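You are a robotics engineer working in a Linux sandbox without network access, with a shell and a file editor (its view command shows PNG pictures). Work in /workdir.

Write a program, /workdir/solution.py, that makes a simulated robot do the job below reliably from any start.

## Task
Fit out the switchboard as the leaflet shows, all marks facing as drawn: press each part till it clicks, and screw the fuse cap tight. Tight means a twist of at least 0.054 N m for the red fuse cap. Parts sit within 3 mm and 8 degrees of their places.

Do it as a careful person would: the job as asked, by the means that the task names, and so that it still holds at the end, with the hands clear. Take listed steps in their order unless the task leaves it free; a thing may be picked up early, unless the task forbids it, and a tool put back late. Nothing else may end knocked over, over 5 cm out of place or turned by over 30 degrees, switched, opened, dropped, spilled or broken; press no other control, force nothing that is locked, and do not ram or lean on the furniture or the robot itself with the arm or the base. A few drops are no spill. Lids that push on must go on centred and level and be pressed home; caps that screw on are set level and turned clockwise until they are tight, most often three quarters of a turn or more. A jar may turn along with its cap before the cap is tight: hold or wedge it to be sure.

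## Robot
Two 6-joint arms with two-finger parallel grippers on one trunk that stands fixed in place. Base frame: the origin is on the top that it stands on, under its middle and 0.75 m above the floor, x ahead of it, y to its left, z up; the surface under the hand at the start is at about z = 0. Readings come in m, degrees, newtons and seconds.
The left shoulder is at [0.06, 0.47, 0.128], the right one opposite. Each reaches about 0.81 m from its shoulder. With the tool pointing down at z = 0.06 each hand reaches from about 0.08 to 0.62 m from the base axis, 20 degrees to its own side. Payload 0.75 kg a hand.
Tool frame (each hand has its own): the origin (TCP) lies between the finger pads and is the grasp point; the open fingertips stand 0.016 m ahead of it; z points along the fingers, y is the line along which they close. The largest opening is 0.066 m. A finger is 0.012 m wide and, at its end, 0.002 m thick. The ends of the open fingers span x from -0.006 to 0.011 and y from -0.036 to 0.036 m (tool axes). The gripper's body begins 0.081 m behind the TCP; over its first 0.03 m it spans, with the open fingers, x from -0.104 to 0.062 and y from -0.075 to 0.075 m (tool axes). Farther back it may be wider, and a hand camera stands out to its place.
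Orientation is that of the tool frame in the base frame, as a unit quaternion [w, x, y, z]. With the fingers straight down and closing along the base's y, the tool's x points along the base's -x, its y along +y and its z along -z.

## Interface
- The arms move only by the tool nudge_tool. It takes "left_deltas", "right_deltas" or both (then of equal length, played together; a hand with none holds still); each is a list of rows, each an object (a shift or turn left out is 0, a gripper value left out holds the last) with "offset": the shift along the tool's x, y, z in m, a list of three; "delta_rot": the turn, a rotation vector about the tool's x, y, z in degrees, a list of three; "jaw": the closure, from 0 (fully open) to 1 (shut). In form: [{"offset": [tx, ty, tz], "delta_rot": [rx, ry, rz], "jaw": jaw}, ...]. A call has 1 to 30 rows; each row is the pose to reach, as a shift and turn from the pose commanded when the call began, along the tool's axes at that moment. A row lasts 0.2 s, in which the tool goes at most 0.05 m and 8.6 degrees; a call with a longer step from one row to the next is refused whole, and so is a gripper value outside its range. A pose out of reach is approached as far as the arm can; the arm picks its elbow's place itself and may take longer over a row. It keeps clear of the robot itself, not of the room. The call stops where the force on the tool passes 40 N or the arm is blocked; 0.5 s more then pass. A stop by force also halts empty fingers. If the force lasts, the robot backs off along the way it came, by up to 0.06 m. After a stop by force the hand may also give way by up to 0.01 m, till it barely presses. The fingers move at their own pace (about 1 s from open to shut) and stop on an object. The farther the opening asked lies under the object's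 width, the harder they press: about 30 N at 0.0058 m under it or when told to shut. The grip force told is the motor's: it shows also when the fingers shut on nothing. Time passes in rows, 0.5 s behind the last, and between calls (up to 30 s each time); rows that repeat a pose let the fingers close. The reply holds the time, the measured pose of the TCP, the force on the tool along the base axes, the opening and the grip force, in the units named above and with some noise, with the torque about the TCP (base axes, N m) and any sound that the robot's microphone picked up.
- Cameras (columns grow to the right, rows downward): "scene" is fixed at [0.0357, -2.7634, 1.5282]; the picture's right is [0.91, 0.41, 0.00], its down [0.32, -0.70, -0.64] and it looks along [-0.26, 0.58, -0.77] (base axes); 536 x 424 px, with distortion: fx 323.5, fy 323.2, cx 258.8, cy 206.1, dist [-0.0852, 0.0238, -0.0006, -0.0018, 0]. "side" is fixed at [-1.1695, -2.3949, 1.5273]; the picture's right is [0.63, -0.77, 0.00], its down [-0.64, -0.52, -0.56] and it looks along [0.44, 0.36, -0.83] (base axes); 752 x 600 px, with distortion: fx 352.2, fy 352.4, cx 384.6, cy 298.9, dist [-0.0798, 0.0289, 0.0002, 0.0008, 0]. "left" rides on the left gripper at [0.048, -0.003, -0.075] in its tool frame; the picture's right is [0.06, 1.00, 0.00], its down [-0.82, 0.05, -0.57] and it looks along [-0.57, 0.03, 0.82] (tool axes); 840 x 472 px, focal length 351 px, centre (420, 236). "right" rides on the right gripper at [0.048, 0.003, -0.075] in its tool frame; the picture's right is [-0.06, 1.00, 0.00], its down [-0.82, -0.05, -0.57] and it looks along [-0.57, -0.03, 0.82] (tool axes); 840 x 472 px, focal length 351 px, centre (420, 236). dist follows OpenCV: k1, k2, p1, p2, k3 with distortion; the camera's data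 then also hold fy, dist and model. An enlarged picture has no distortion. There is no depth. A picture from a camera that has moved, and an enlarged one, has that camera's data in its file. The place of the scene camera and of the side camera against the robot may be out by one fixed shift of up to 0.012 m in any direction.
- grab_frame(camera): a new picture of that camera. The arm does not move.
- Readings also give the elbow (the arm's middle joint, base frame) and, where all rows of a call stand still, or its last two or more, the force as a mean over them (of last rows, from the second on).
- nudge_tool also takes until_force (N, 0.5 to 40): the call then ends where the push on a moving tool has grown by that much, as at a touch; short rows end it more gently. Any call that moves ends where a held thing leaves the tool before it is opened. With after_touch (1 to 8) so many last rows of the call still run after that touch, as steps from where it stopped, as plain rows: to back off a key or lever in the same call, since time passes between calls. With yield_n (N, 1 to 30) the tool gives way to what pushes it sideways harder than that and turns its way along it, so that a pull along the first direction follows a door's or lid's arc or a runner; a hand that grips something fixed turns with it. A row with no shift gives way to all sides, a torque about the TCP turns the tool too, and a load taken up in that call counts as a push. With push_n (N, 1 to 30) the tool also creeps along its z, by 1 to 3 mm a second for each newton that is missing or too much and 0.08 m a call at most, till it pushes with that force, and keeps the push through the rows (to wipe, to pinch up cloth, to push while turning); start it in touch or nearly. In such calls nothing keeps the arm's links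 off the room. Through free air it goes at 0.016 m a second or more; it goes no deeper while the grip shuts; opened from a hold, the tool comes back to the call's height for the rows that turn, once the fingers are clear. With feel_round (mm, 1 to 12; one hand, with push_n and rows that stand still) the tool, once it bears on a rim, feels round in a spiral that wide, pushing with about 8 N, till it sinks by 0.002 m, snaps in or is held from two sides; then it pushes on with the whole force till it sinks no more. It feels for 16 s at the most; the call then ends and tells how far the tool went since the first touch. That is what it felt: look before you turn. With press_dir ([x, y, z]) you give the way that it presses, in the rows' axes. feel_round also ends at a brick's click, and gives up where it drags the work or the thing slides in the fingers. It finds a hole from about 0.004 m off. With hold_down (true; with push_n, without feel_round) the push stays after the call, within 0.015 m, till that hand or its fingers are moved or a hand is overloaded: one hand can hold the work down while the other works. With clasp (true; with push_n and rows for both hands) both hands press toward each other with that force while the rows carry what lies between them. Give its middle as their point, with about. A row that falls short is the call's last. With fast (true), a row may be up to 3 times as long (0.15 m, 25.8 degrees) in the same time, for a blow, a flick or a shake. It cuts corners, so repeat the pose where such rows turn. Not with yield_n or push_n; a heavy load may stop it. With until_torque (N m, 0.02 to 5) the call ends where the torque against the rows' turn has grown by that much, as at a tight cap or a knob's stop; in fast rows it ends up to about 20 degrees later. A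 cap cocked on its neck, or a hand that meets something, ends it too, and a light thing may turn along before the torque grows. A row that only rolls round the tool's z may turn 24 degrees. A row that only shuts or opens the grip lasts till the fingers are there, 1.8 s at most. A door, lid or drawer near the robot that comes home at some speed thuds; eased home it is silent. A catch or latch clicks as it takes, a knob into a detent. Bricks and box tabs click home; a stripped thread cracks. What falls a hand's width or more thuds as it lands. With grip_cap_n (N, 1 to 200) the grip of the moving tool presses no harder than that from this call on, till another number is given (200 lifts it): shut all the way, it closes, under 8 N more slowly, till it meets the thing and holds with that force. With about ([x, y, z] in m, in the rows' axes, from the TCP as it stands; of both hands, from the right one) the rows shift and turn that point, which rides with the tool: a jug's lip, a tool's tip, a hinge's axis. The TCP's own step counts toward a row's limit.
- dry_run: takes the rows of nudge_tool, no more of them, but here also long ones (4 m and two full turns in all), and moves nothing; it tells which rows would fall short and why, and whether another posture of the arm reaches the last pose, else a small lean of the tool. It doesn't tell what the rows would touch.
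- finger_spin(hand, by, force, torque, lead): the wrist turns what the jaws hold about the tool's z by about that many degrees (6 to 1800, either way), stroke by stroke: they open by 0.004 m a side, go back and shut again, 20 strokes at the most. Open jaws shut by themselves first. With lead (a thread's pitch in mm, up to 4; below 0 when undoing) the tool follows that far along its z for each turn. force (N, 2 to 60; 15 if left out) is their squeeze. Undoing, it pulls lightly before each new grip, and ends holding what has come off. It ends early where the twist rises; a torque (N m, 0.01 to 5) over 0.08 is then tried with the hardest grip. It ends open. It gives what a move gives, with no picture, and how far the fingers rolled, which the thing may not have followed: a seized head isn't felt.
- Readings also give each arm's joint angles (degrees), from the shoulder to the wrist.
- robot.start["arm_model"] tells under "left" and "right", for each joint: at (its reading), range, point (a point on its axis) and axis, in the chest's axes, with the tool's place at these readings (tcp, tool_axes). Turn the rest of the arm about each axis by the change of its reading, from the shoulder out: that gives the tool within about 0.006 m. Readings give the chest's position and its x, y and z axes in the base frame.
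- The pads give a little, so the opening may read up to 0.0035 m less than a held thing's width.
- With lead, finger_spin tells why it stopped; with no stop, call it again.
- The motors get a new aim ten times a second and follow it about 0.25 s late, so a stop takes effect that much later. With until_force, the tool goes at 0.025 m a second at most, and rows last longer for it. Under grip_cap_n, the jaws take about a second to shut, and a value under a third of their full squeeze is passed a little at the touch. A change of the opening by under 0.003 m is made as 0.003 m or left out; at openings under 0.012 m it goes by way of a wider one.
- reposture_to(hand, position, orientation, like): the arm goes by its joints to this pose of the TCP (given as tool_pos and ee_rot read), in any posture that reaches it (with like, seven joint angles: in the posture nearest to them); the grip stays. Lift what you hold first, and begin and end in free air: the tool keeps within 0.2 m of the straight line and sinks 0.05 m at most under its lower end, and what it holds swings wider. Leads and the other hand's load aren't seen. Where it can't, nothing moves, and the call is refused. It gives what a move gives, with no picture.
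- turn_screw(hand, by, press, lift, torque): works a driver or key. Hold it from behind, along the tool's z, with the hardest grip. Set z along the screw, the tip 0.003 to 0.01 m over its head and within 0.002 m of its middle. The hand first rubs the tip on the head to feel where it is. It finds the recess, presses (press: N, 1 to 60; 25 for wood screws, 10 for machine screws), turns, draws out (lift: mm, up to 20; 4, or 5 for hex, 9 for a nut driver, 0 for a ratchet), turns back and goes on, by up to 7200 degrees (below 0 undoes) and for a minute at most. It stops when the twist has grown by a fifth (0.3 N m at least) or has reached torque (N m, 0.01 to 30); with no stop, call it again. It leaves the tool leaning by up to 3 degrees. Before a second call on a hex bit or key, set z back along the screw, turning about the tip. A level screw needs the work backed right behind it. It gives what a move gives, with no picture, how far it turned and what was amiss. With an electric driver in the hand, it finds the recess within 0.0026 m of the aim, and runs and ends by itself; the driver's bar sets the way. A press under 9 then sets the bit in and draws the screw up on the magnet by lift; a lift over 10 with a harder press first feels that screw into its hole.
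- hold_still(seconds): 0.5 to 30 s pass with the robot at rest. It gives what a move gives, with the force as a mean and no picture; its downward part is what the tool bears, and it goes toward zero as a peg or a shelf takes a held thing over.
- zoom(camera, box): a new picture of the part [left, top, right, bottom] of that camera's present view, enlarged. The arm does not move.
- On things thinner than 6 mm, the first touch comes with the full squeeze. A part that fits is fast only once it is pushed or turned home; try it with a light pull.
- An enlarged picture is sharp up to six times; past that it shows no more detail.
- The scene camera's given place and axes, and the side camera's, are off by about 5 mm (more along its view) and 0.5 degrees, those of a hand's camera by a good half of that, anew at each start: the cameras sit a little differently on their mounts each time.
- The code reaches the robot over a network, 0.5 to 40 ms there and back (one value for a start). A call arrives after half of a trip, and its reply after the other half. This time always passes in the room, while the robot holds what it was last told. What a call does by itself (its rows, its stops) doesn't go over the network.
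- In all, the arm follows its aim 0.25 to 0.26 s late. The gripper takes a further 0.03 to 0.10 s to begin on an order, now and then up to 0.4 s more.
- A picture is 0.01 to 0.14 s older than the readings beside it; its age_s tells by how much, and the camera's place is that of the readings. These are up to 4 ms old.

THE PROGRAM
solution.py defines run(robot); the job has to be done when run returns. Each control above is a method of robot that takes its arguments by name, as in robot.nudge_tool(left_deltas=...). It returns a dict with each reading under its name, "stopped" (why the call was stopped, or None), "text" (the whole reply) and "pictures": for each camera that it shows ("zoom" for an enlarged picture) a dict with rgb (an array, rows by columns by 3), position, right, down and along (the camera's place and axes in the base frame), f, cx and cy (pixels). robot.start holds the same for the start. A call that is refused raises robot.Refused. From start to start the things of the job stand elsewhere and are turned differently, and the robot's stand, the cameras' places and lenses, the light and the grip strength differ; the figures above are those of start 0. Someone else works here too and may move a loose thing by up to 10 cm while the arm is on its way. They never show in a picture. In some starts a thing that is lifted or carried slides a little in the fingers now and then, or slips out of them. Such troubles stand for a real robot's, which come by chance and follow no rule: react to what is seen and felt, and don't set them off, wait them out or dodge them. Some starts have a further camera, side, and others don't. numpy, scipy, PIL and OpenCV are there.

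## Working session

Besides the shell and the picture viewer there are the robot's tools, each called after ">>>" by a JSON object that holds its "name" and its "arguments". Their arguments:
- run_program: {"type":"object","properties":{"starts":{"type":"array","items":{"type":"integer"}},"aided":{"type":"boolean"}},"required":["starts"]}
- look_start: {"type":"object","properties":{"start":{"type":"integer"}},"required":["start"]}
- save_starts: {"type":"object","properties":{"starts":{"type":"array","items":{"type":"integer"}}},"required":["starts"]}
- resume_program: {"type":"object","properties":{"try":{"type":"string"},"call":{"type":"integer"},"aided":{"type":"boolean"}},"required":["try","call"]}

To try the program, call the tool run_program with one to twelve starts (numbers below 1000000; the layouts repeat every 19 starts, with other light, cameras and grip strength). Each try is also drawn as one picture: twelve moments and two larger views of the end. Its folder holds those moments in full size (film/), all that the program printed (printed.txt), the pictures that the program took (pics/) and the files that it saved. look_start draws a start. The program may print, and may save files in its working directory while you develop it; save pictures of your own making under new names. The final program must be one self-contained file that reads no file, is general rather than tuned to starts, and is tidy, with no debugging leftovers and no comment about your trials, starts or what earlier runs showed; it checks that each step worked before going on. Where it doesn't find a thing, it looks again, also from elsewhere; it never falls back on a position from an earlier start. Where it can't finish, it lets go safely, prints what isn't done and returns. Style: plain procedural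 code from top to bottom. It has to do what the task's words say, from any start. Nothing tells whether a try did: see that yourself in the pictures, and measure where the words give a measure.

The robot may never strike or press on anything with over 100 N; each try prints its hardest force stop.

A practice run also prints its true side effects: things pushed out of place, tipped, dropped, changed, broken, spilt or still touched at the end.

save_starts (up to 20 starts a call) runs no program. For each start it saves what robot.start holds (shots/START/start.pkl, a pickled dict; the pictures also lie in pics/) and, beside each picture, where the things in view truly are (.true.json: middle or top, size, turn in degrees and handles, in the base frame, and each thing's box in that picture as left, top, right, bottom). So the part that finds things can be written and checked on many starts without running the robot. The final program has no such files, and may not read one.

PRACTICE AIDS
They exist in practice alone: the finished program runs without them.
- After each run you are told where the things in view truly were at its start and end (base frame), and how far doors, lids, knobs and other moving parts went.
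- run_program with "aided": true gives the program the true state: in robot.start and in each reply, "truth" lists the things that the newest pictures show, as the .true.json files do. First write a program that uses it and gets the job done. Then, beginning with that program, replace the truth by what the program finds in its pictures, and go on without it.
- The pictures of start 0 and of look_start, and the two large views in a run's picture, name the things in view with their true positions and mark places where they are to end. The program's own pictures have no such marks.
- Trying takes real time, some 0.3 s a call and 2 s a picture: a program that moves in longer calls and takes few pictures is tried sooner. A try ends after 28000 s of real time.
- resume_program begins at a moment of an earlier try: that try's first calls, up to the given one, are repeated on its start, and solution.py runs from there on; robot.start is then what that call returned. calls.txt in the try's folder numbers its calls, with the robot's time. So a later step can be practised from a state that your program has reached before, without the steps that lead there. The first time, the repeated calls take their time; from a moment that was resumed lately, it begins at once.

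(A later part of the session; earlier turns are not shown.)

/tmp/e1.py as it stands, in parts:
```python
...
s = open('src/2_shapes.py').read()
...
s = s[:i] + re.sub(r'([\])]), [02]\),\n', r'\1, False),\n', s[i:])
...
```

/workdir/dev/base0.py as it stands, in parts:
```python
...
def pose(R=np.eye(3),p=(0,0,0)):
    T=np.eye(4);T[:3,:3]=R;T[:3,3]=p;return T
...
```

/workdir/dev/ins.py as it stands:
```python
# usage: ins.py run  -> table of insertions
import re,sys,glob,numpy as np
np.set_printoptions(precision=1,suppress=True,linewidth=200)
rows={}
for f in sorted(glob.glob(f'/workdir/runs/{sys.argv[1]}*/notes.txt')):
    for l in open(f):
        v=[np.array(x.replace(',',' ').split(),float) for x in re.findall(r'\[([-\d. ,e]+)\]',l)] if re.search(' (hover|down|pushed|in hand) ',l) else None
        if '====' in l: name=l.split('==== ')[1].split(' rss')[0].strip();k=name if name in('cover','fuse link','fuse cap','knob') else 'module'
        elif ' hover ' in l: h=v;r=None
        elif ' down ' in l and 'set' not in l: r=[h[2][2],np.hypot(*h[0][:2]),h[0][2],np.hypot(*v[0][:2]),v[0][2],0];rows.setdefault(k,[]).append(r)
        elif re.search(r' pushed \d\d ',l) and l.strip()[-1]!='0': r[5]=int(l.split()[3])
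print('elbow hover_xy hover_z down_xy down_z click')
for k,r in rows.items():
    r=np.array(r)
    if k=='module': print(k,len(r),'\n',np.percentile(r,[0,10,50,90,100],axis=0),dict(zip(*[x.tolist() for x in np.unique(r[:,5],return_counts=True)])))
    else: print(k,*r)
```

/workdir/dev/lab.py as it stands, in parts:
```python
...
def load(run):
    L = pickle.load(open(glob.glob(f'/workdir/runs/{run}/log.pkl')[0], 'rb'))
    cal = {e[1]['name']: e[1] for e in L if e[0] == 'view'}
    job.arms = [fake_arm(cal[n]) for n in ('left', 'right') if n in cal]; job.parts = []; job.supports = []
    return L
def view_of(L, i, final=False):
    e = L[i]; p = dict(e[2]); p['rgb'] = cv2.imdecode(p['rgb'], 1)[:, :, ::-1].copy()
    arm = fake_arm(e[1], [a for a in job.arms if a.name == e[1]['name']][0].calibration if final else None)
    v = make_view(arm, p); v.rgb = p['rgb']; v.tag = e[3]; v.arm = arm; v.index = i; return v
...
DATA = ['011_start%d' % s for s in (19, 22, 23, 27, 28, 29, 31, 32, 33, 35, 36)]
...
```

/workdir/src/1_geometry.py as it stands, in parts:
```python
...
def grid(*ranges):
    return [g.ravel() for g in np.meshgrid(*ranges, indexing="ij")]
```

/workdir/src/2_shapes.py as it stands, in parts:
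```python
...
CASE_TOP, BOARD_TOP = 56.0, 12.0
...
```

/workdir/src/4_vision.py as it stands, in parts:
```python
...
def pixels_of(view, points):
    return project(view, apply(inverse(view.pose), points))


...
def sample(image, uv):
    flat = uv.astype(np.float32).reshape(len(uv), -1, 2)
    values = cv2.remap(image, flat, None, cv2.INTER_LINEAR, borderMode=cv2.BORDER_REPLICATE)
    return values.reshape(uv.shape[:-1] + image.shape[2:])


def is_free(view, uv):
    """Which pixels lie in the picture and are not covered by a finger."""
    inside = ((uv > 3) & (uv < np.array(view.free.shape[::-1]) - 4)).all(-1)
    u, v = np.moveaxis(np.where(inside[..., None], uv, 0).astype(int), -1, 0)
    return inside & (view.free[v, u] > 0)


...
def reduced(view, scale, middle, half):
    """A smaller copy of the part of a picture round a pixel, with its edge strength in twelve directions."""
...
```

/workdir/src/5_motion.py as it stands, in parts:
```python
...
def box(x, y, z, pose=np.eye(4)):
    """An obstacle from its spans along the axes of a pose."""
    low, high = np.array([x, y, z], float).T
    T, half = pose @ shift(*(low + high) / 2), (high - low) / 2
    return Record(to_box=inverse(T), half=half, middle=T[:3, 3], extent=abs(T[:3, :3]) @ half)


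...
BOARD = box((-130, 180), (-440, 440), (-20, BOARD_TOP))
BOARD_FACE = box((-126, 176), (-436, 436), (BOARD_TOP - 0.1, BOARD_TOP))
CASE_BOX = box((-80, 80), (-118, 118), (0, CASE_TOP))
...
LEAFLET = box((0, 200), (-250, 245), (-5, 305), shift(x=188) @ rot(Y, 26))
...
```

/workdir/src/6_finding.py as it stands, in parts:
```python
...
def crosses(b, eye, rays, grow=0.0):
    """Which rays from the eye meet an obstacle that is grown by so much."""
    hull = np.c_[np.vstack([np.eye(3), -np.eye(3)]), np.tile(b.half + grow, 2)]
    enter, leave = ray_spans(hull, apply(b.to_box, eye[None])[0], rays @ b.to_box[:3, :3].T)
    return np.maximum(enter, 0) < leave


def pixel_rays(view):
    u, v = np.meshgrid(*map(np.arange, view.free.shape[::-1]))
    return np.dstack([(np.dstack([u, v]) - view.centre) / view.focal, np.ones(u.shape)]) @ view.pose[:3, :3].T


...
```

```bash
cd /workdir; cat dev/x9.py; python3 dev/ins.py 023 | tail -30; for s in 113 114 115 116 117 118 119; do echo "== $s"; grep -E 'INJECT|!!|search near|====' runs/023_start$s/notes.txt | grep -v "call ends\|until_torque" | cut -c1-130 | awk '{printf "%s | ", $0} END {print ""}' | sed 's/checkpoint ==== //g; s/rss [0-9]*//g; s/  */ /g' | cut -c1-2600; done
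```

```text
# stress test: drops parts over the case, misplaces the cover
_lower_in, _install = lower_in, install
def install(name, seat):
    if not hasattr(job, 'rng'):
        job.rng = np.random.default_rng(int(abs(job.robot.start['left_tool_pos'][0] * 1e4) + abs(job.robot.start['right_tool_pos'][1] * 1e5)))
        job.victims = set(job.rng.choice(14, 3, replace=False).tolist()) | {14, int(job.rng.integers(15, 18))}; job.step = -1
    job.step += 1; job.tripped = job.step not in job.victims
    done = _install(name, seat)
    if not done and job.step < 14 and not job.tripped is None: note('   !! GAVE UP', name)
    return done
def lower_in(move, high, low, aim, blocked):
    if job.tripped: return _lower_in(move, high, low, aim, blocked)
    job.tripped, arm, rng = True, move.arm, job.rng
    if arm.held.name == 'cover':
        seat, dy = move.seat, rng.choice([-1, 1]) * rng.uniform(2, 5)
        note('   !! INJECT cover offset', dy)
        move.seat = shift(y=dy) @ seat; T = _lower_in(move, high, low, aim, 3.0); move.seat = seat
        return T
    mode = rng.choice(['high', 'low', 'way'])
    off = {'high': shift(*rng.normal(0, 1.5, 2), high), 'low': shift(*rng.normal(0, 0.7, 2), low + 1), 'way': shift(*rng.uniform(-45, 45, 2), high + 15) @ rot(Z, rng.uniform(-20, 20))}[mode]
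    seat = job.case @ move.seat
    T = shift(*seat[:3, 3]) @ off @ shift(*-seat[:3, 3]) @ seat @ inverse(arm.in_hand)
    if not travel(arm, joints_for(arm, shift(z=20) @ T)): return _lower_in(move, high, low, aim, blocked)
    move_straight(arm, T)
    note('   !! INJECT drop', mode, arm.held.name, (tool_pose(arm) @ arm.in_hand)[:3, 3])
    set_jaws(arm, arm.width + 8); arm.grip = 200
    return None
elbow hover_xy hover_z down_xy down_z click
module 62 
 [[ 48.4   0.1  -2.1   0.1   6.2   0. ]
 [ 54.6   0.1  -0.7   0.3   7.7   0. ]
 [ 83.1   0.4   0.    0.6  10.   19. ]
 [ 98.2   0.7   0.7   1.   16.9  19. ]
 [108.7   1.7   1.4   2.5  18.6  27. ]] {0.0: 19, 19.0: 42, 27.0: 1}
cover [88.7  0.4 -0.6  0.5 -0.6  0. ]
fuse link [100.9   0.2   0.4   0.1   1.1   0. ]
fuse cap [102.5   0.3  -0.5   0.1  -1.4   0. ]
knob [46.6  0.8 -1.7  0.6  7.6  0. ]
== 113
148 304 white switch | 185 373 white switch | 223 448 white switch | 259 520 white switch | 294 604 !! INJECT drop high white switch [38.4 11.1 98. ] | 295 605 !! dropped white switch [ 39.1 13.8 115. ] | 296 606 search near [39.4 11.3 56.7] | 330 670 white switch | 369 749 white switch | 405 824 regulator | 469 964 !! nudge_tool stopped in row 6 (left hand): the held thing left the tool; the commanded pose is now the measured one [] | 469 964 !! dropped regulator [-174.5 -53.8 79.9] | 471 966 search near [-171.6 -53.2 62.1] | 499 1016 lamp | 538 1097 fuse holder | 572 1166 !! INJECT drop low fuse holder [-40.1 55.9 78.3] | 573 1167 !! dropped fuse holder [-39.4 51.7 97.5] | 574 1168 search near [-39.1 56.6 58.5] | 626 1272 blank | 646 1317 search near [-169.3 -115.4 15.6] | 658 1342 search near [-168.3 -117.1 14.8] | 670 1369 search near [-168.8 -116.8 14.8] | 682 1394 search near [-168.8 -116.6 14.8] | 705 1459 !! searching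 bench for blank | 744 1538 search near [-169.1 -117. 14.6] | 756 1561 search near [-168.5 -116.9 14.6] | 809 1677 !! searching bench for blank | 850 1761 search near [-168.3 -116.7 14.6] | 864 1788 search near [-168.5 -116.9 15. ] | 872 1803 !! GAVE UP blank | 
== 114
142 261 white switch | 169 347 !! INJECT drop low white switch [37.8 79.4 79.2] | 170 348 !! dropped white switch [38.6 75. 98.2] | 171 350 search near [39. 79.1 56.7] | 247 554 search near [39. 79.4 56.7] | 652 1163 white switch | 692 1245 white switch | 717 1307 !! INJECT drop low white switch [38.8 33. 79.5] | 718 1308 !! dropped white switch [38.8 29.9 97.3] | 719 1310 search near [39.1 33.2 56.7] | 1425 2434 !! GAVE UP white switch | 
== 115
141 260 white switch | 207 410 white switch | 245 487 white switch | 292 581 white switch | 349 696 white switch | 373 756 !! INJECT drop low white switch [ 39.4 -10.5 74.8] | 374 758 !! dropped white switch [39.9 -6.5 90.6] | 375 759 search near [ 39.5 -11.5 56.7] | 850 1648 white switch | 869 1684 !! searching bench for white switch | 902 1730 !! searching bench for white switch | 965 1900 !! searching bench for white switch | 999 1958 !! searching bench for white switch | 1149 2298 regulator | 1174 2354 !! INJECT drop high regulator [ 39. -70.2 99.1] | 1175 2356 !! dropped regulator [ 39.1 -65.7 117.2] | 1176 2357 search near [ 39.8 -67.5 59.5] | 1249 2492 lamp | 1280 2557 fuse holder | 1318 2634 blank | 1318 2634 !! searching bench for blank | 1355 2720 !! searching bench for blank | 1405 2845 !! searching bench for blank | 1458 2988 !! searching bench for blank | 1491 3040 !! searching bench for blank | 1542 3195 !! searching bench for blank | 1578 3286 !! searching bench for blank | 1628 3408 !! searching bench for blank | 1681 3548 !! searching bench for blank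 | 1716 3629 !! searching bench for blank | 1770 3777 !! searching bench for blank | 1805 3856 !! searching bench for blank | 1858 3991 !! searching bench for blank | 1891 4041 !! searching bench for blank | 1945 4213 !! searching bench for blank | 1999 4355 !! searching bench for blank | 2034 4433 !! searching bench for blank | 2087 4574 !! searching bench for blank | 2120 4624 !! searching bench for blank | 2175 4790 !! searching bench for blank | 2211 4871 !! searching bench for blank | 2265 5009 !! searching bench for blank | 2303 5102 !! searching bench for blank | 2363 5263 !! searching bench for blank | 2398 5337 !! searching bench for blank | 2454 5490 !! searching bench for blank | 2487 5538 !! searching bench for blank | 2548 5737 !! searching bench for blank | 2581 5785 !! searching bench for blank | 2637 5950 !! GAVE UP blank | 
== 116
148 306 white switch | 184 399 white switch | 229 493 white switch | 271 571 white switch | 304 643 white switch | 340 723 !! INJECT drop way white switch [ 16. 8.7 114.1] | 341 724 !! dropped white switch [ 16.4 5.2 132.6] | 342 726 search near [ 16. 8.7 112.8] | 379 805 white switch | 425 900 regulator | 433 919 !! INJECT drop high regulator [ 39.2 -64.3 97.8] | 434 920 !! dropped regulator [ 39.9 -66.5 117.1] | 435 921 search near [ 39.4 -67.3 59.5] | 476 989 lamp | 512 1062 fuse holder | 562 1159 blank | 616 1261 bell push | 667 1363 charging port | 700 1424 red switch | 725 1469 outlet | 746 1514 !! INJECT drop low outlet [-39.8 -67.8 79. ] | 747 1514 !! dropped outlet [-39.8 -71.3 97.8] | 748 1516 search near [-38.8 -67.6 55.1] | 779 1566 cover | 785 1576 !! INJECT cover offset 3.77 | 815 1638 !! shoved -1 [ 1.4 -2. 0.9] [-2.3 -2.7 -2.1] | 822 1655 !! shoved 1 [ 0.1 3. -1.3] [-2.2 2.9 -1. ] | 829 1668 fuse link | 847 1698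 fuse cap | 880 1765 !! INJECT drop low fuse cap [-38. 56.5 94.6] | 881 1766 !! dropped fuse cap [-36.9 54.4 119.7] | 882 1768 search near [-38.2 55.5 85. ] | 934 1904 !! nudge_tool stopped in row 4 (left hand): the torque grew by the amount asked; the commanded pose is now the measure | 938 1909 knob | 958 1946 !! nudge_tool stopped in row 5 (left hand): it sank and bears again, or is held from two sides; the commanded pose is | 958 1946 !! felt [-0.4 -0.7 2.6] [-3.4 4.7 0.9] | 
== 117
507 1161 white switch | 586 1315 white switch | 628 1396 white switch | 662 1454 white switch | 697 1514 white switch | 702 1528 search near [ -25.3 -394.8 38.6] | 792 1690 search near [ 105.3 -251.9 24.4] | 908 1956 white switch | 923 2012 search near [ 160.4 -298.3 24.7] | 1038 2267 !! INJECT drop high white switch [ 38.3 -31.9 99.1] | 1039 2268 !! dropped white switch [ 38. -29.3 117.6] | 1040 2270 search near [ 39.2 -34.1 56.7] | 1089 2386 regulator | 1120 2439 lamp | 1125 2459 !! grasp failed | 1127 2462 search near [-146.7 -201.6 10.4] | 1214 2674 !! searching bench for lamp | 1329 2930 !! searching bench for lamp | 1502 3352 fuse holder | 1529 3417 !! INJECT drop way fuse holder [-46.4 10.5 113.2] | 1530 3418 !! dropped fuse holder [-47.5 8.3 131.7] | 1531 3420 search near [-47. 11.9 113.7] | 1607 3590 !! searching bench for fuse holder | 1723 3857 !! searching bench for fuse holder | 1839 4142 !! searching bench for fuse holder | 1953 4390 !! GAVE UP fuse holder | 
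== 118
171 343 white switch | 221 437 white switch | 269 550 white switch | 294 609 !! INJECT drop way white switch [ 17.6 53.3 113.2] | 295 610 !! dropped white switch [ 18.8 49.2 133.7] | 296 612 search near [ 17.9 52.7 114.6] | 359 736 white switch | 364 749 search near [ 163.5 -321.6 23. ] | 423 870 white switch | 464 956 !! INJECT drop high white switch [38.9 -9.2 90.1] | 465 956 !! dropped white switch [ 37.9 -13. 113.5] | 466 958 search near [ 38.9 -10.8 56.7] | 553 1123 white switch | 649 1348 regulator | 700 1438 lamp | 808 1615 !! nudge_tool stopped in row 5 (left hand): it sank and bears again, or is held from two sides; the commanded pose is | 808 1615 !! felt [-0.7 0.3 15.2] [ 0.2 -1.5 4.8] | 818 1642 !! nudge_tool stopped in row 5 (left hand): it sank and bears again, or is held from two sides; the commanded pose is | 818 1642 !! felt [-0.9 0.2 15.4] [ 1. -3.2 4.4] | 826 1667 !! nudge_tool None ['the left tool went since the first touch: [-0.0026, -0.0003, -0.0008]'] | 826 1667 !! felt [-2.6 -1.4 17.5] [-3. -2.2 11.2] | 850 1717 !! nudge_tool None ['the left tool went since the first touch: [0.0009, 0.0018, 0.0005]'] | 850 1717 !! felt [ 0.6 0.5 17.3] [-10.3 0.1 13.3] | 858 1742 !! nudge_tool None ['the left tool went since the first touch: [0.0005, 0.0026, 0.0003]'] | 858 1742 !! felt [ 0.1 2.7 17. ] [-2.3 -2. 8.2] | 871 1773 !! nudge_tool None ['the left tool went since the first touch: [-0.002, 0.0023, -0.0009]'] | 871 1773 !! felt [-1.6 1.5 16. ] [-1.4 3.4 10.2] | 879 1799 !! nudge_tool None ['the left tool went since the first touch: [-0.0024, 0.0017, -0.001]'] | 879 1799 !! felt [-1.9 1. 15.9] [1.3 1.9 6.6] | 901 1848 !! nudge_tool None ['the left tool went since the first touch: [-0.0022, 0.0012, -0.0006]'] | 901 1848 !! felt [-1.8 0.7 16.9] [-1.3 -5.3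 7.6] | 909 1873 !! nudge_tool stopped in row 5 (left hand): it sank and bears again, or is held from two sides; the commanded pose is | 909 1873 !! felt [-0.9 0.4 14.4] [ 0.7 -1.9 4.2] | 917 1899 !! nudge_tool None ['the left tool went since the first touch: [-0.0007, 0.0013, -0.0029]'] | 917 1899 !! felt [-0.8 1.6 13.9] [-4. 2.6 8.8] | 946 1953 search near [-38.5 78.9 63.6] | 954 1972 !! searching bench for lamp | 1007 2088 !! searching bench for lamp | 1086 2299 !! searching bench for lamp | 1127 2398 !! searching bench for lamp | 1235 2681 !! searching bench for lamp | 1296 2821 !! searching bench for lamp | 1373 3021 !! searching bench for lamp | 1465 3237 !! searching bench for lamp | 1552 3473 !! GAVE UP lamp | 
== 119
153 320 white switch | 190 388 white switch | 223 458 white switch | 245 503 !! INJECT drop high white switch [40.1 32.1 97.8] | 246 504 !! dropped white switch [ 40.3 28.4 115.5] | 247 506 search near [39.6 34.1 56.7] | 654 1229 white switch | 693 1305 white switch | 741 1410 white switch | 751 1443 !! searching bench for white switch | 822 1590 search near [104.6 23.1 33.1] | 830 1606 search near [104.4 22.1 32. ] | 842 1639 search near [104.3 22.9 32.4] | 850 1657 search near [104. 22.9 33.3] | 860 1680 search near [104.7 21.9 32.7] | 872 1710 search near [104. 22.2 33.1] | 888 1753 search near [104.2 22.1 32.9] | 899 1781 search near [104.1 22.4 32.6] | 917 1831 !! GAVE UP white switch | 
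```

```bash
cd /workdir; grep -n "blank" runs/023_start113/notes.txt | head -5; awk '$1>=626 && $1<=705' runs/023_start113/notes.txt | cut -c1-150
```

```text
20:148 304 found blank [ 113.5 -285.7   22.5] t84 d1.8 0.72 e468 [13] #164
233:626 1272 checkpoint ==== blank rss 308
234:626 1272 plan blank right 45.00 59.00 False
235:629 1281 review blank [ 114.1 -286.5   22.5] t84 d1.0 0.88 e482 [69] #721
240:641 1304 plan blank left 45.00 59.00 True
626 1272 checkpoint ==== blank rss 308
626 1272 plan blank right 45.00 59.00 False
629 1281 review blank [ 114.1 -286.5   22.5] t84 d1.0 0.88 e482 [69] #721
634 1291 at grasp [-0.9  0.1 -0.4] [-0.6 -0.7 -1.7]
635 1293 gripped 43.80 33.10
638 1299 in hand [-0.1  0.  -0.  -0.2  0.2 -0. ] 0.85 0.24 #731
639 1301 set down [ 0.6 -0.3  0.6] [ 0.8  0.5 -1.3] 43.80
641 1304 plan blank left 45.00 59.00 True
644 1313 review nothing [-169.3 -115.4   15.6] #738
646 1317 review nothing [-169.3 -115.4   15.6] #741
646 1317 search near [-169.3 -115.4   15.6]
654 1332 found blank [-168.3 -117.1   14.8] t0 d16.6 0.80 e147 [28] #750
654 1332 plan blank left 45.00 59.00 True
656 1338 review nothing [-168.3 -117.1   14.8] #753
658 1342 review nothing [-168.3 -117.1   14.8] #756
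658 1342 search near [-168.3 -117.1   14.8]
666 1358 found blank [-168.8 -116.8   14.8] t0 d11.2 0.76 e72 [41] #765
666 1358 plan blank left 45.00 59.00 True
668 1365 review nothing [-168.8 -116.8   14.8] #768
670 1369 review nothing [-168.8 -116.8   14.8] #771
670 1369 search near [-168.8 -116.8   14.8]
678 1384 found blank [-168.8 -116.6   14.8] t0 d9.8 0.74 e125 [16] #780
678 1384 plan blank left 45.00 59.00 True
680 1390 review nothing [-168.8 -116.6   14.8] #783
682 1394 review nothing [-168.8 -116.6   14.8] #786
682 1394 search near [-168.8 -116.6   14.8]
690 1408 clue nothing [-162. -106.   20.] #795
692 1412 clue nothing [-182. -128.   20.] #798
692 1412 plan bell push right 45.00 59.00 False
695 1423 review bell push [ 124.2 -353.1   22.2] t84 d0.1 0.71 e516 [40] #802
695 1423 plan red switch right 36.00 50.00 False
697 1431 review red switch [   6.8 -161.5   22.3] t84 d0.3 0.82 e522 [30] #805
697 1431 plan bell push right 45.00 59.00 False
699 1439 review bell push [ 123.8 -353.    22. ] t84 d0.5 0.73 e528 [43] #808
699 1439 plan bell push right 45.00 59.00 False
701 1444 review bell push [ 124.  -353.1   22. ] t84 d0.2 0.73 e522 [39] #811
701 1444 plan red switch right 36.00 50.00 False
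703 1451 review red switch [   7.1 -161.3   22.6] t84 d0.3 0.79 e524 [38] #814
703 1451 plan bell push right 45.00 59.00 False
705 1459 review bell push [ 123.9 -353.    22.1] t84 d0.1 0.72 e524 [45] #817
705 1459    !! searching bench for blank
```

```bash
cd /workdir; awk '$1<=510' runs/023_start117/notes.txt | cut -c1-120 | head -120
```

```text
79 132 found cover [ 60.5 284.8  25.8] 0.66
81 144 found fuse cap [-126.   180.1   21.8] t90 d2.0 0.72 e142 [] #80
83 149 found fuse link [-69.6 174.3  27.9] t0 d3.7 0.56 e60 [] #83
85 155 found knob [-140.4   70.7   14.5] t31 d1.7 0.78 e222 [] #86
87 161 found white switch [ -93.6 -155.8   22.5] t84 d6.1 0.75 e482 [11] #89
89 166 found lamp [-146.7 -196.5   10.5] t84 d19.3 0.61 e179 [21] #92
91 170 clue nothing [-144. -142.   20.] #95
93 175 clue nothing [-122. -102.   20.] #98
95 180 clue nothing [-128.  -70.   20.] #101
97 184 clue nothing [-160. -110.   20.] #104
99 190 found red switch [  -2.3 -164.4   22.2] t84 d9.8 0.77 e446 [26] #107
101 195 found white switch [   9.2 -234.6   22.2] t84 d3.8 0.78 e489 [73] #110
104 206 found fuse holder [  47.3 -286.1   22.4] t90 d16.6 0.65 e277 [59] #114
106 210 clue nothing [   8. -338.   20.] #117
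108 214 clue nothing [ -38. -308.   20.] #120
110 217 clue nothing [   0. -302.   20.] #123
112 221 clue nothing [ -90. -304.   20.] #126
114 225 clue nothing [ -84. -262.   20.] #129
116 228 clue nothing [ -40. -264.   20.] #132
118 232 clue nothing [ -62. -290.   20.] #135
120 236 clue nothing [  -6. -270.   20.] #138
122 239 clue nothing [ -96. -218.   20.] #141
124 244 clue nothing [-108. -194.   20.] #144
126 248 clue nothing [ -48. -224.   20.] #147
128 253 clue nothing [ -72. -236.   20.] #150
130 257 clue nothing [ -62. -194.   20.] #153
132 262 clue nothing [ -52. -154.   20.] #156
134 269 found white switch [  73.4 -190.5   23. ] t84 d1.5 0.77 e282 [13] #159
136 275 clue nothing [  32. -200.   20.] #162
138 279 clue nothing [  46. -152.   20.] #165
140 284 found outlet [ 131.1 -108.4   27. ] t0 d7.0 0.79 e377 [127] #168
142 288 clue nothing [ 174. -102.   20.] #171
144 293 clue nothing [172. -62.  20.] #174
147 303 found regulator [121.2  13.   31.7] t0 d2.9 0.89 e833 [190] #178
149 309 clue nothing [174. -10.  20.] #181
151 314 clue nothing [  88. -144.   20.] #184
154 325 clue lamp [ 161.7 -298.7   24.1] t97 d21.8 0.44 e104 [26] #188
156 329 found white switch [ 120.2 -246.5   23. ] t84 d7.6 0.63 e355 [51] #191
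158 333 clue nothing [ 162. -214.   20.] #194
160 338 clue nothing [ 158. -166.   20.] #197
162 341 clue nothing [ 176. -188.   20.] #200
162 341 checkpoint sweep 0: 13 parts rss 304
197 416 clue nothing [-138. -142.   20.] #236
199 423 clue nothing [-138.  -94.   20.] #239
201 428 clue nothing [-116. -118.   20.] #242
203 434 clue nothing [-142.  -60.   20.] #245
205 438 clue nothing [  48. -146.   20.] #248
208 449 clue nothing [  30. -200.   20.] #252
210 454 clue nothing [  34. -170.   20.] #255
212 458 clue nothing [  72. -240.   20.] #258
214 462 clue nothing [  48. -226.   20.] #261
216 466 clue nothing [ 114. -158.   20.] #264
218 472 clue nothing [  86. -138.   20.] #267
220 477 clue nothing [ 160. -160.   20.] #270
222 482 clue nothing [ 162. -222.   20.] #273
224 487 clue nothing [ 128. -196.   20.] #276
226 491 clue nothing [ 168. -190.   20.] #279
228 496 clue white switch [ 163.3 -298.6   23.1] t99 d12.2 0.38 e115 [5] #282
230 500 clue nothing [ 202. -346.   20.] #285
232 506 clue nothing [ 228. -304.   20.] #288
234 509 clue nothing [ 194. -274.   20.] #291
236 514 clue nothing [ 162. -258.   20.] #294
238 520 clue nothing [ 236. -276.   20.] #297
240 524 clue nothing [ 198. -402.   20.] #300
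242 529 clue nothing [ 238. -376.   20.] #303
244 534 clue nothing [ 246. -338.   20.] #306
246 539 clue nothing [ 258. -308.   20.] #309
248 543 clue nothing [ 218. -452.   20.] #312
250 548 clue nothing [ 240. -418.   20.] #315
252 552 clue nothing [ 124. -406.   20.] #318
254 556 found charging port [ 171.9 -381.4   22.2] t84 d16.8 0.72 e361 [405] #321
256 562 clue nothing [ 120. -350.   20.] #324
258 566 clue nothing [ 120. -310.   20.] #327
260 571 clue nothing [  90. -278.   20.] #330
262 575 clue nothing [ 126. -282.   20.] #333
264 579 clue nothing [ 164. -332.   20.] #336
266 583 found white switch [ 177.2 -301.5   22.2] t84 d19.8 0.52 e164 [8] #339
268 588 clue nothing [ 212. -374.   20.] #342
270 594 clue nothing [ 114. -460.   20.] #345
272 598 clue nothing [ 162. -444.   20.] #348
274 604 clue nothing [ 132. -434.   20.] #351
276 610 clue nothing [ 192. -434.   20.] #354
276 610 checkpoint sweep 1: 15 parts rss 308
311 678 clue nothing [-46. 136.  20.] #390
313 684 clue nothing [-120. -118.   20.] #393
315 690 clue outlet [-145.1 -174.4   32.2] t90 d20.6 0.39 e49 [27] #396
317 695 clue nothing [-152. -108.   20.] #399
319 699 clue nothing [-124.  -78.   20.] #402
321 703 clue nothing [-156.  -66.   20.] #405
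323 707 clue nothing [-112.  -38.   20.] #408
325 715 clue nothing [  44. -154.   20.] #411
327 719 clue nothing [  32. -200.   20.] #414
329 727 clue nothing [  72. -236.   20.] #417
331 733 clue nothing [  46. -228.   20.] #420
334 748 clue nothing [ 166. -238.   20.] #424
336 754 clue nothing [ 158. -196.   20.] #427
338 758 clue nothing [ 180. -210.   20.] #430
340 766 clue nothing [ 154. -154.   20.] #433
342 770 clue nothing [ 120. -186.   20.] #436
344 774 clue nothing [ 134. -214.   20.] #439
346 779 clue nothing [ 104. -214.   20.] #442
348 784 clue nothing [ 114. -152.   20.] #445
350 788 clue nothing [  84. -144.   20.] #448
352 792 clue nothing [ 172. -102.   20.] #451
354 796 clue nothing [174. -64.  20.] #454
358 812 clue nothing [176. -16.  20.] #459
360 817 clue nothing [124. -70.  20.] #462
363 829 clue nothing [ 126. -338.   20.] #466
365 834 clue nothing [ 164. -344.   20.] #469
367 839 clue nothing [ 128. -298.   20.] #472
369 846 clue nothing [ 152. -270.   20.] #475
371 851 clue nothing [  82. -356.   20.] #478
373 856 clue nothing [  82. -318.   20.] #481
375 860 clue nothing [  90. -276.   20.] #484
377 864 clue nothing [ 106. -316.   20.] #487
379 868 clue nothing [  18. -354.   20.] #490
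381 873 clue nothing [ -46. -328.   20.] #493
383 877 clue nothing [  -2. -316.   20.] #496
385 881 clue nothing [  40. -326.   20.] #499
387 885 clue nothing [ -92. -342.   20.] #502
```

```bash
cd /workdir; python3 dev/show.py 023_start113 738 741 750 753 756 765 768 771; cp v/a.jpg v/b.jpg; python3 - <<'E'
import pickle
L=pickle.load(open('/workdir/runs/023_start117/log.pkl','rb'))
print([i for i,e in enumerate(L[:80]) if e[0]=='view'])
E
```

```text
[4, 6, 8, 10, 12, 14, 16, 18, 20, 22, 25, 27, 29, 31, 33, 35, 37, 39, 41, 43, 45, 47, 49, 51, 53, 55, 57, 59, 61, 64, 66, 68, 70, 72, 74, 76, 78]
```

View /workdir/v/b.jpg

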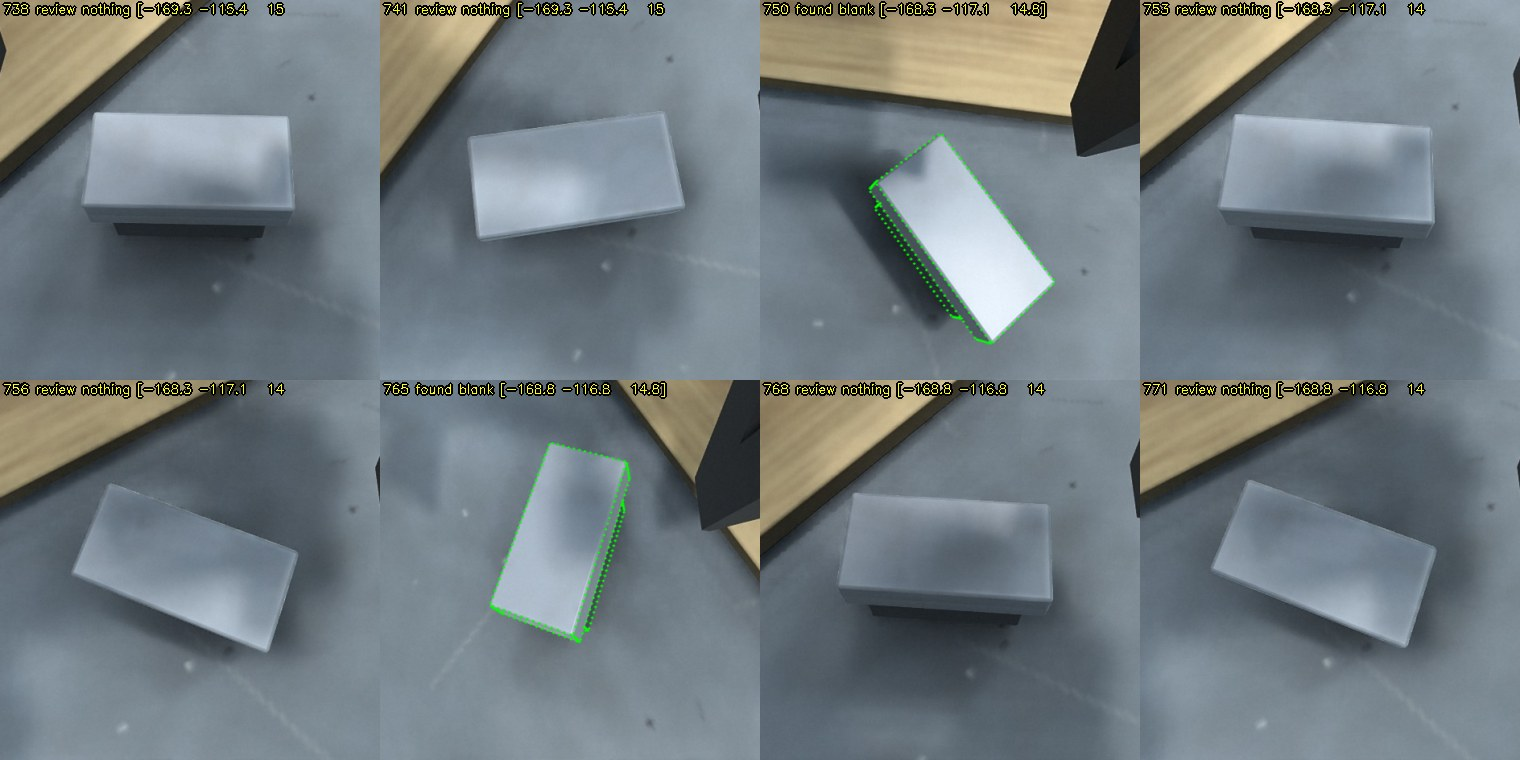

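```bash
cd /workdir; python3 dev/show.py 023_start117 10 33 47 53 61 70 117 123 188 full
```

```text
(no output)
```

View /workdir/v/a.jpg

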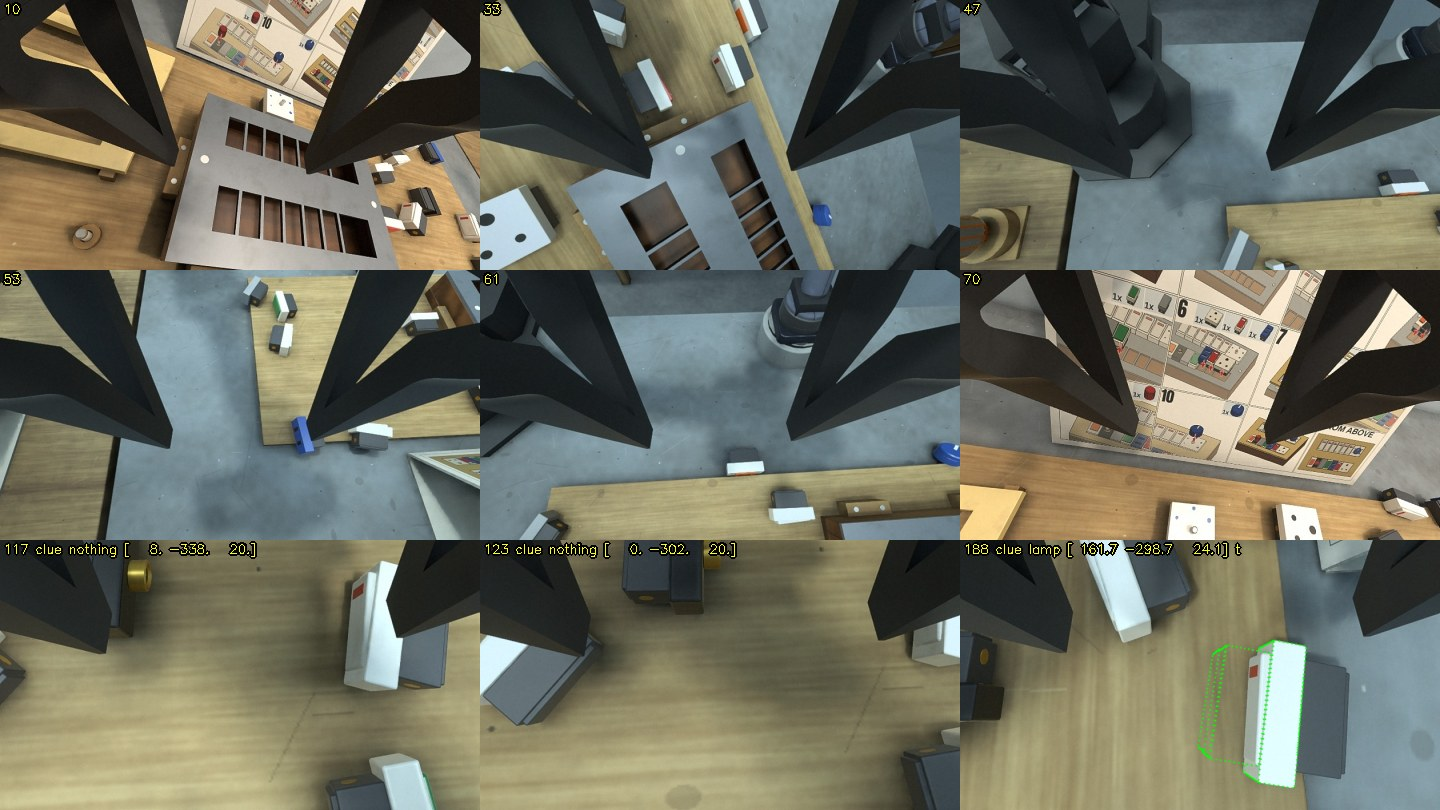

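```bash
cd /workdir; cat > dev/w1.py <<'E'
exec(open('/workdir/dev/lab.py').read())
import os
runs=[os.path.basename(os.path.dirname(f)) for f in sorted(glob.glob('/workdir/runs/02[023]*/log.pkl'))]+DATA
rows=[];names=[]
P_case=np.transpose(grid(np.arange(-14,15,4.),np.arange(-95,96,5.),[CASE_TOP]))
for run in runs:
    if run=='023_start112': continue
    try: L=load(run)
    except Exception as e: continue
    for name in ('left','right'):
        idx=[i for i,e in enumerate(L[:120]) if e[0]=='view' and e[1]['name']==name][:9]
        C,W,Tb=[],[],[]
        for i in idx:
            v=view_of(L,i,True); half=np.array([420,236.]); s=reduced(v,0.25,half,half)
            uv=pixels_of(v,P_case); C.append(sample(v.image,uv[:,None])[:,0][is_free(v,uv)])
            eye,rays=s.pose[:3,3],pixel_rays(s)
            free=(s.free>0)&~crosses(CASE_BOX,eye,rays,18)&~crosses(LEAFLET,eye,rays,5)
            W.append(s.image[free&crosses(BOARD_FACE,eye,rays)]); Tb.append(s.image[free&~crosses(BOARD,eye,rays,8)&crosses(box((-280,250),(-500,500),(-1,0)),eye,rays)])
        r=[]
        for A in (C,W,Tb):
            A=np.vstack(A); r+=list(np.median(-np.diff(np.log(A+8),axis=-1),0))+[np.median(A.mean(1))]
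        rows.append(r);names.append(run[-8:]+' '+name[0])
R=np.array(rows); np.set_printoptions(precision=3)
for n,r in zip(names,R):
    if abs(r[0]-R[:,0].mean())>0.05 or abs(r[1]-R[:,1].mean())>0.05 or '113' in n: print(n,r)
print('mean',R.mean(0));print('sd',R.std(0))
for k,l in ((3,'wood'),(6,'table')):
    print(l,'minus case: mean',(R[:,k:k+2]-R[:,:2]).mean(0),'sd',(R[:,k:k+2]-R[:,:2]).std(0),'level ratio',(R[:,k+2]/R[:,2]).mean(),(R[:,k+2]/R[:,2]).std())
print('wood-table',(R[:,3:5]-R[:,6:8]).std(0), len(R))
E
python3 dev/w1.py
```

```text
start100 r [ -0.089  -0.081 138.543   0.107   0.265 145.446  -0.093  -0.055 134.369]
start108 r [ -0.052  -0.084 132.04    0.142   0.272 135.512  -0.062  -0.06  121.189]
start110 l [ -0.01    0.037 141.165   0.173   0.404 132.554  -0.02    0.054 127.861]
start111 r [  0.009   0.035 113.89    0.213   0.404 130.885   0.005   0.062 111.859]
start113 l [ -0.08   -0.087 166.68    0.102   0.259 142.212  -0.096  -0.065 137.71 ]
start113 r [ -0.072  -0.064 140.427   0.115   0.273 139.184  -0.081  -0.04  130.085]
start114 l [  0.037   0.01  222.964   0.204   0.352 186.781   0.033   0.036 190.118]
start115 r [  0.026  -0.014 134.796   0.212   0.341 142.766   0.009   0.009 113.877]
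start117 l [  0.015   0.031 149.307   0.208   0.391 132.186   0.007   0.055 130.235]
start117 r [ -0.149  -0.075 132.804   0.038   0.275 130.282  -0.156  -0.048 120.964]
start118 r [  0.033   0.    189.54    0.133   0.335 204.727   0.032   0.029 181.127]
start119 l [ -0.01    0.042 141.377   0.18    0.404 124.154  -0.014   0.068 121.   ]
start119 r [ -0.084  -0.014 130.336   0.11    0.349 137.76   -0.087   0.014 126.205]
_start29 r [ -0.076  -0.094 118.961   0.125   0.261 125.704  -0.08   -0.065 107.316]
_start32 l [  0.06    0.034 182.403   0.243   0.382 146.866   0.051   0.059 152.154]
_start36 l [  0.024   0.079 152.202   0.208   0.433 126.982   0.017   0.105 117.465]
_start36 r [  0.008   0.052 115.082   0.205   0.422 125.878   0.002   0.085 101.189]
mean [ -0.026  -0.025 152.275   0.161   0.328 146.103  -0.034   0.    135.439]
sd [ 0.035  0.036 22.566  0.034  0.039 18.682  0.036  0.037 17.506]
wood minus case: mean [0.187 0.353] sd [0.013 0.01 ] level ratio 0.9684883 0.11116257
table minus case: mean [-0.008  0.025] sd [0.005 0.006] level ratio 0.89490587 0.07523798
wood-table [0.014 0.01 ] 64
```

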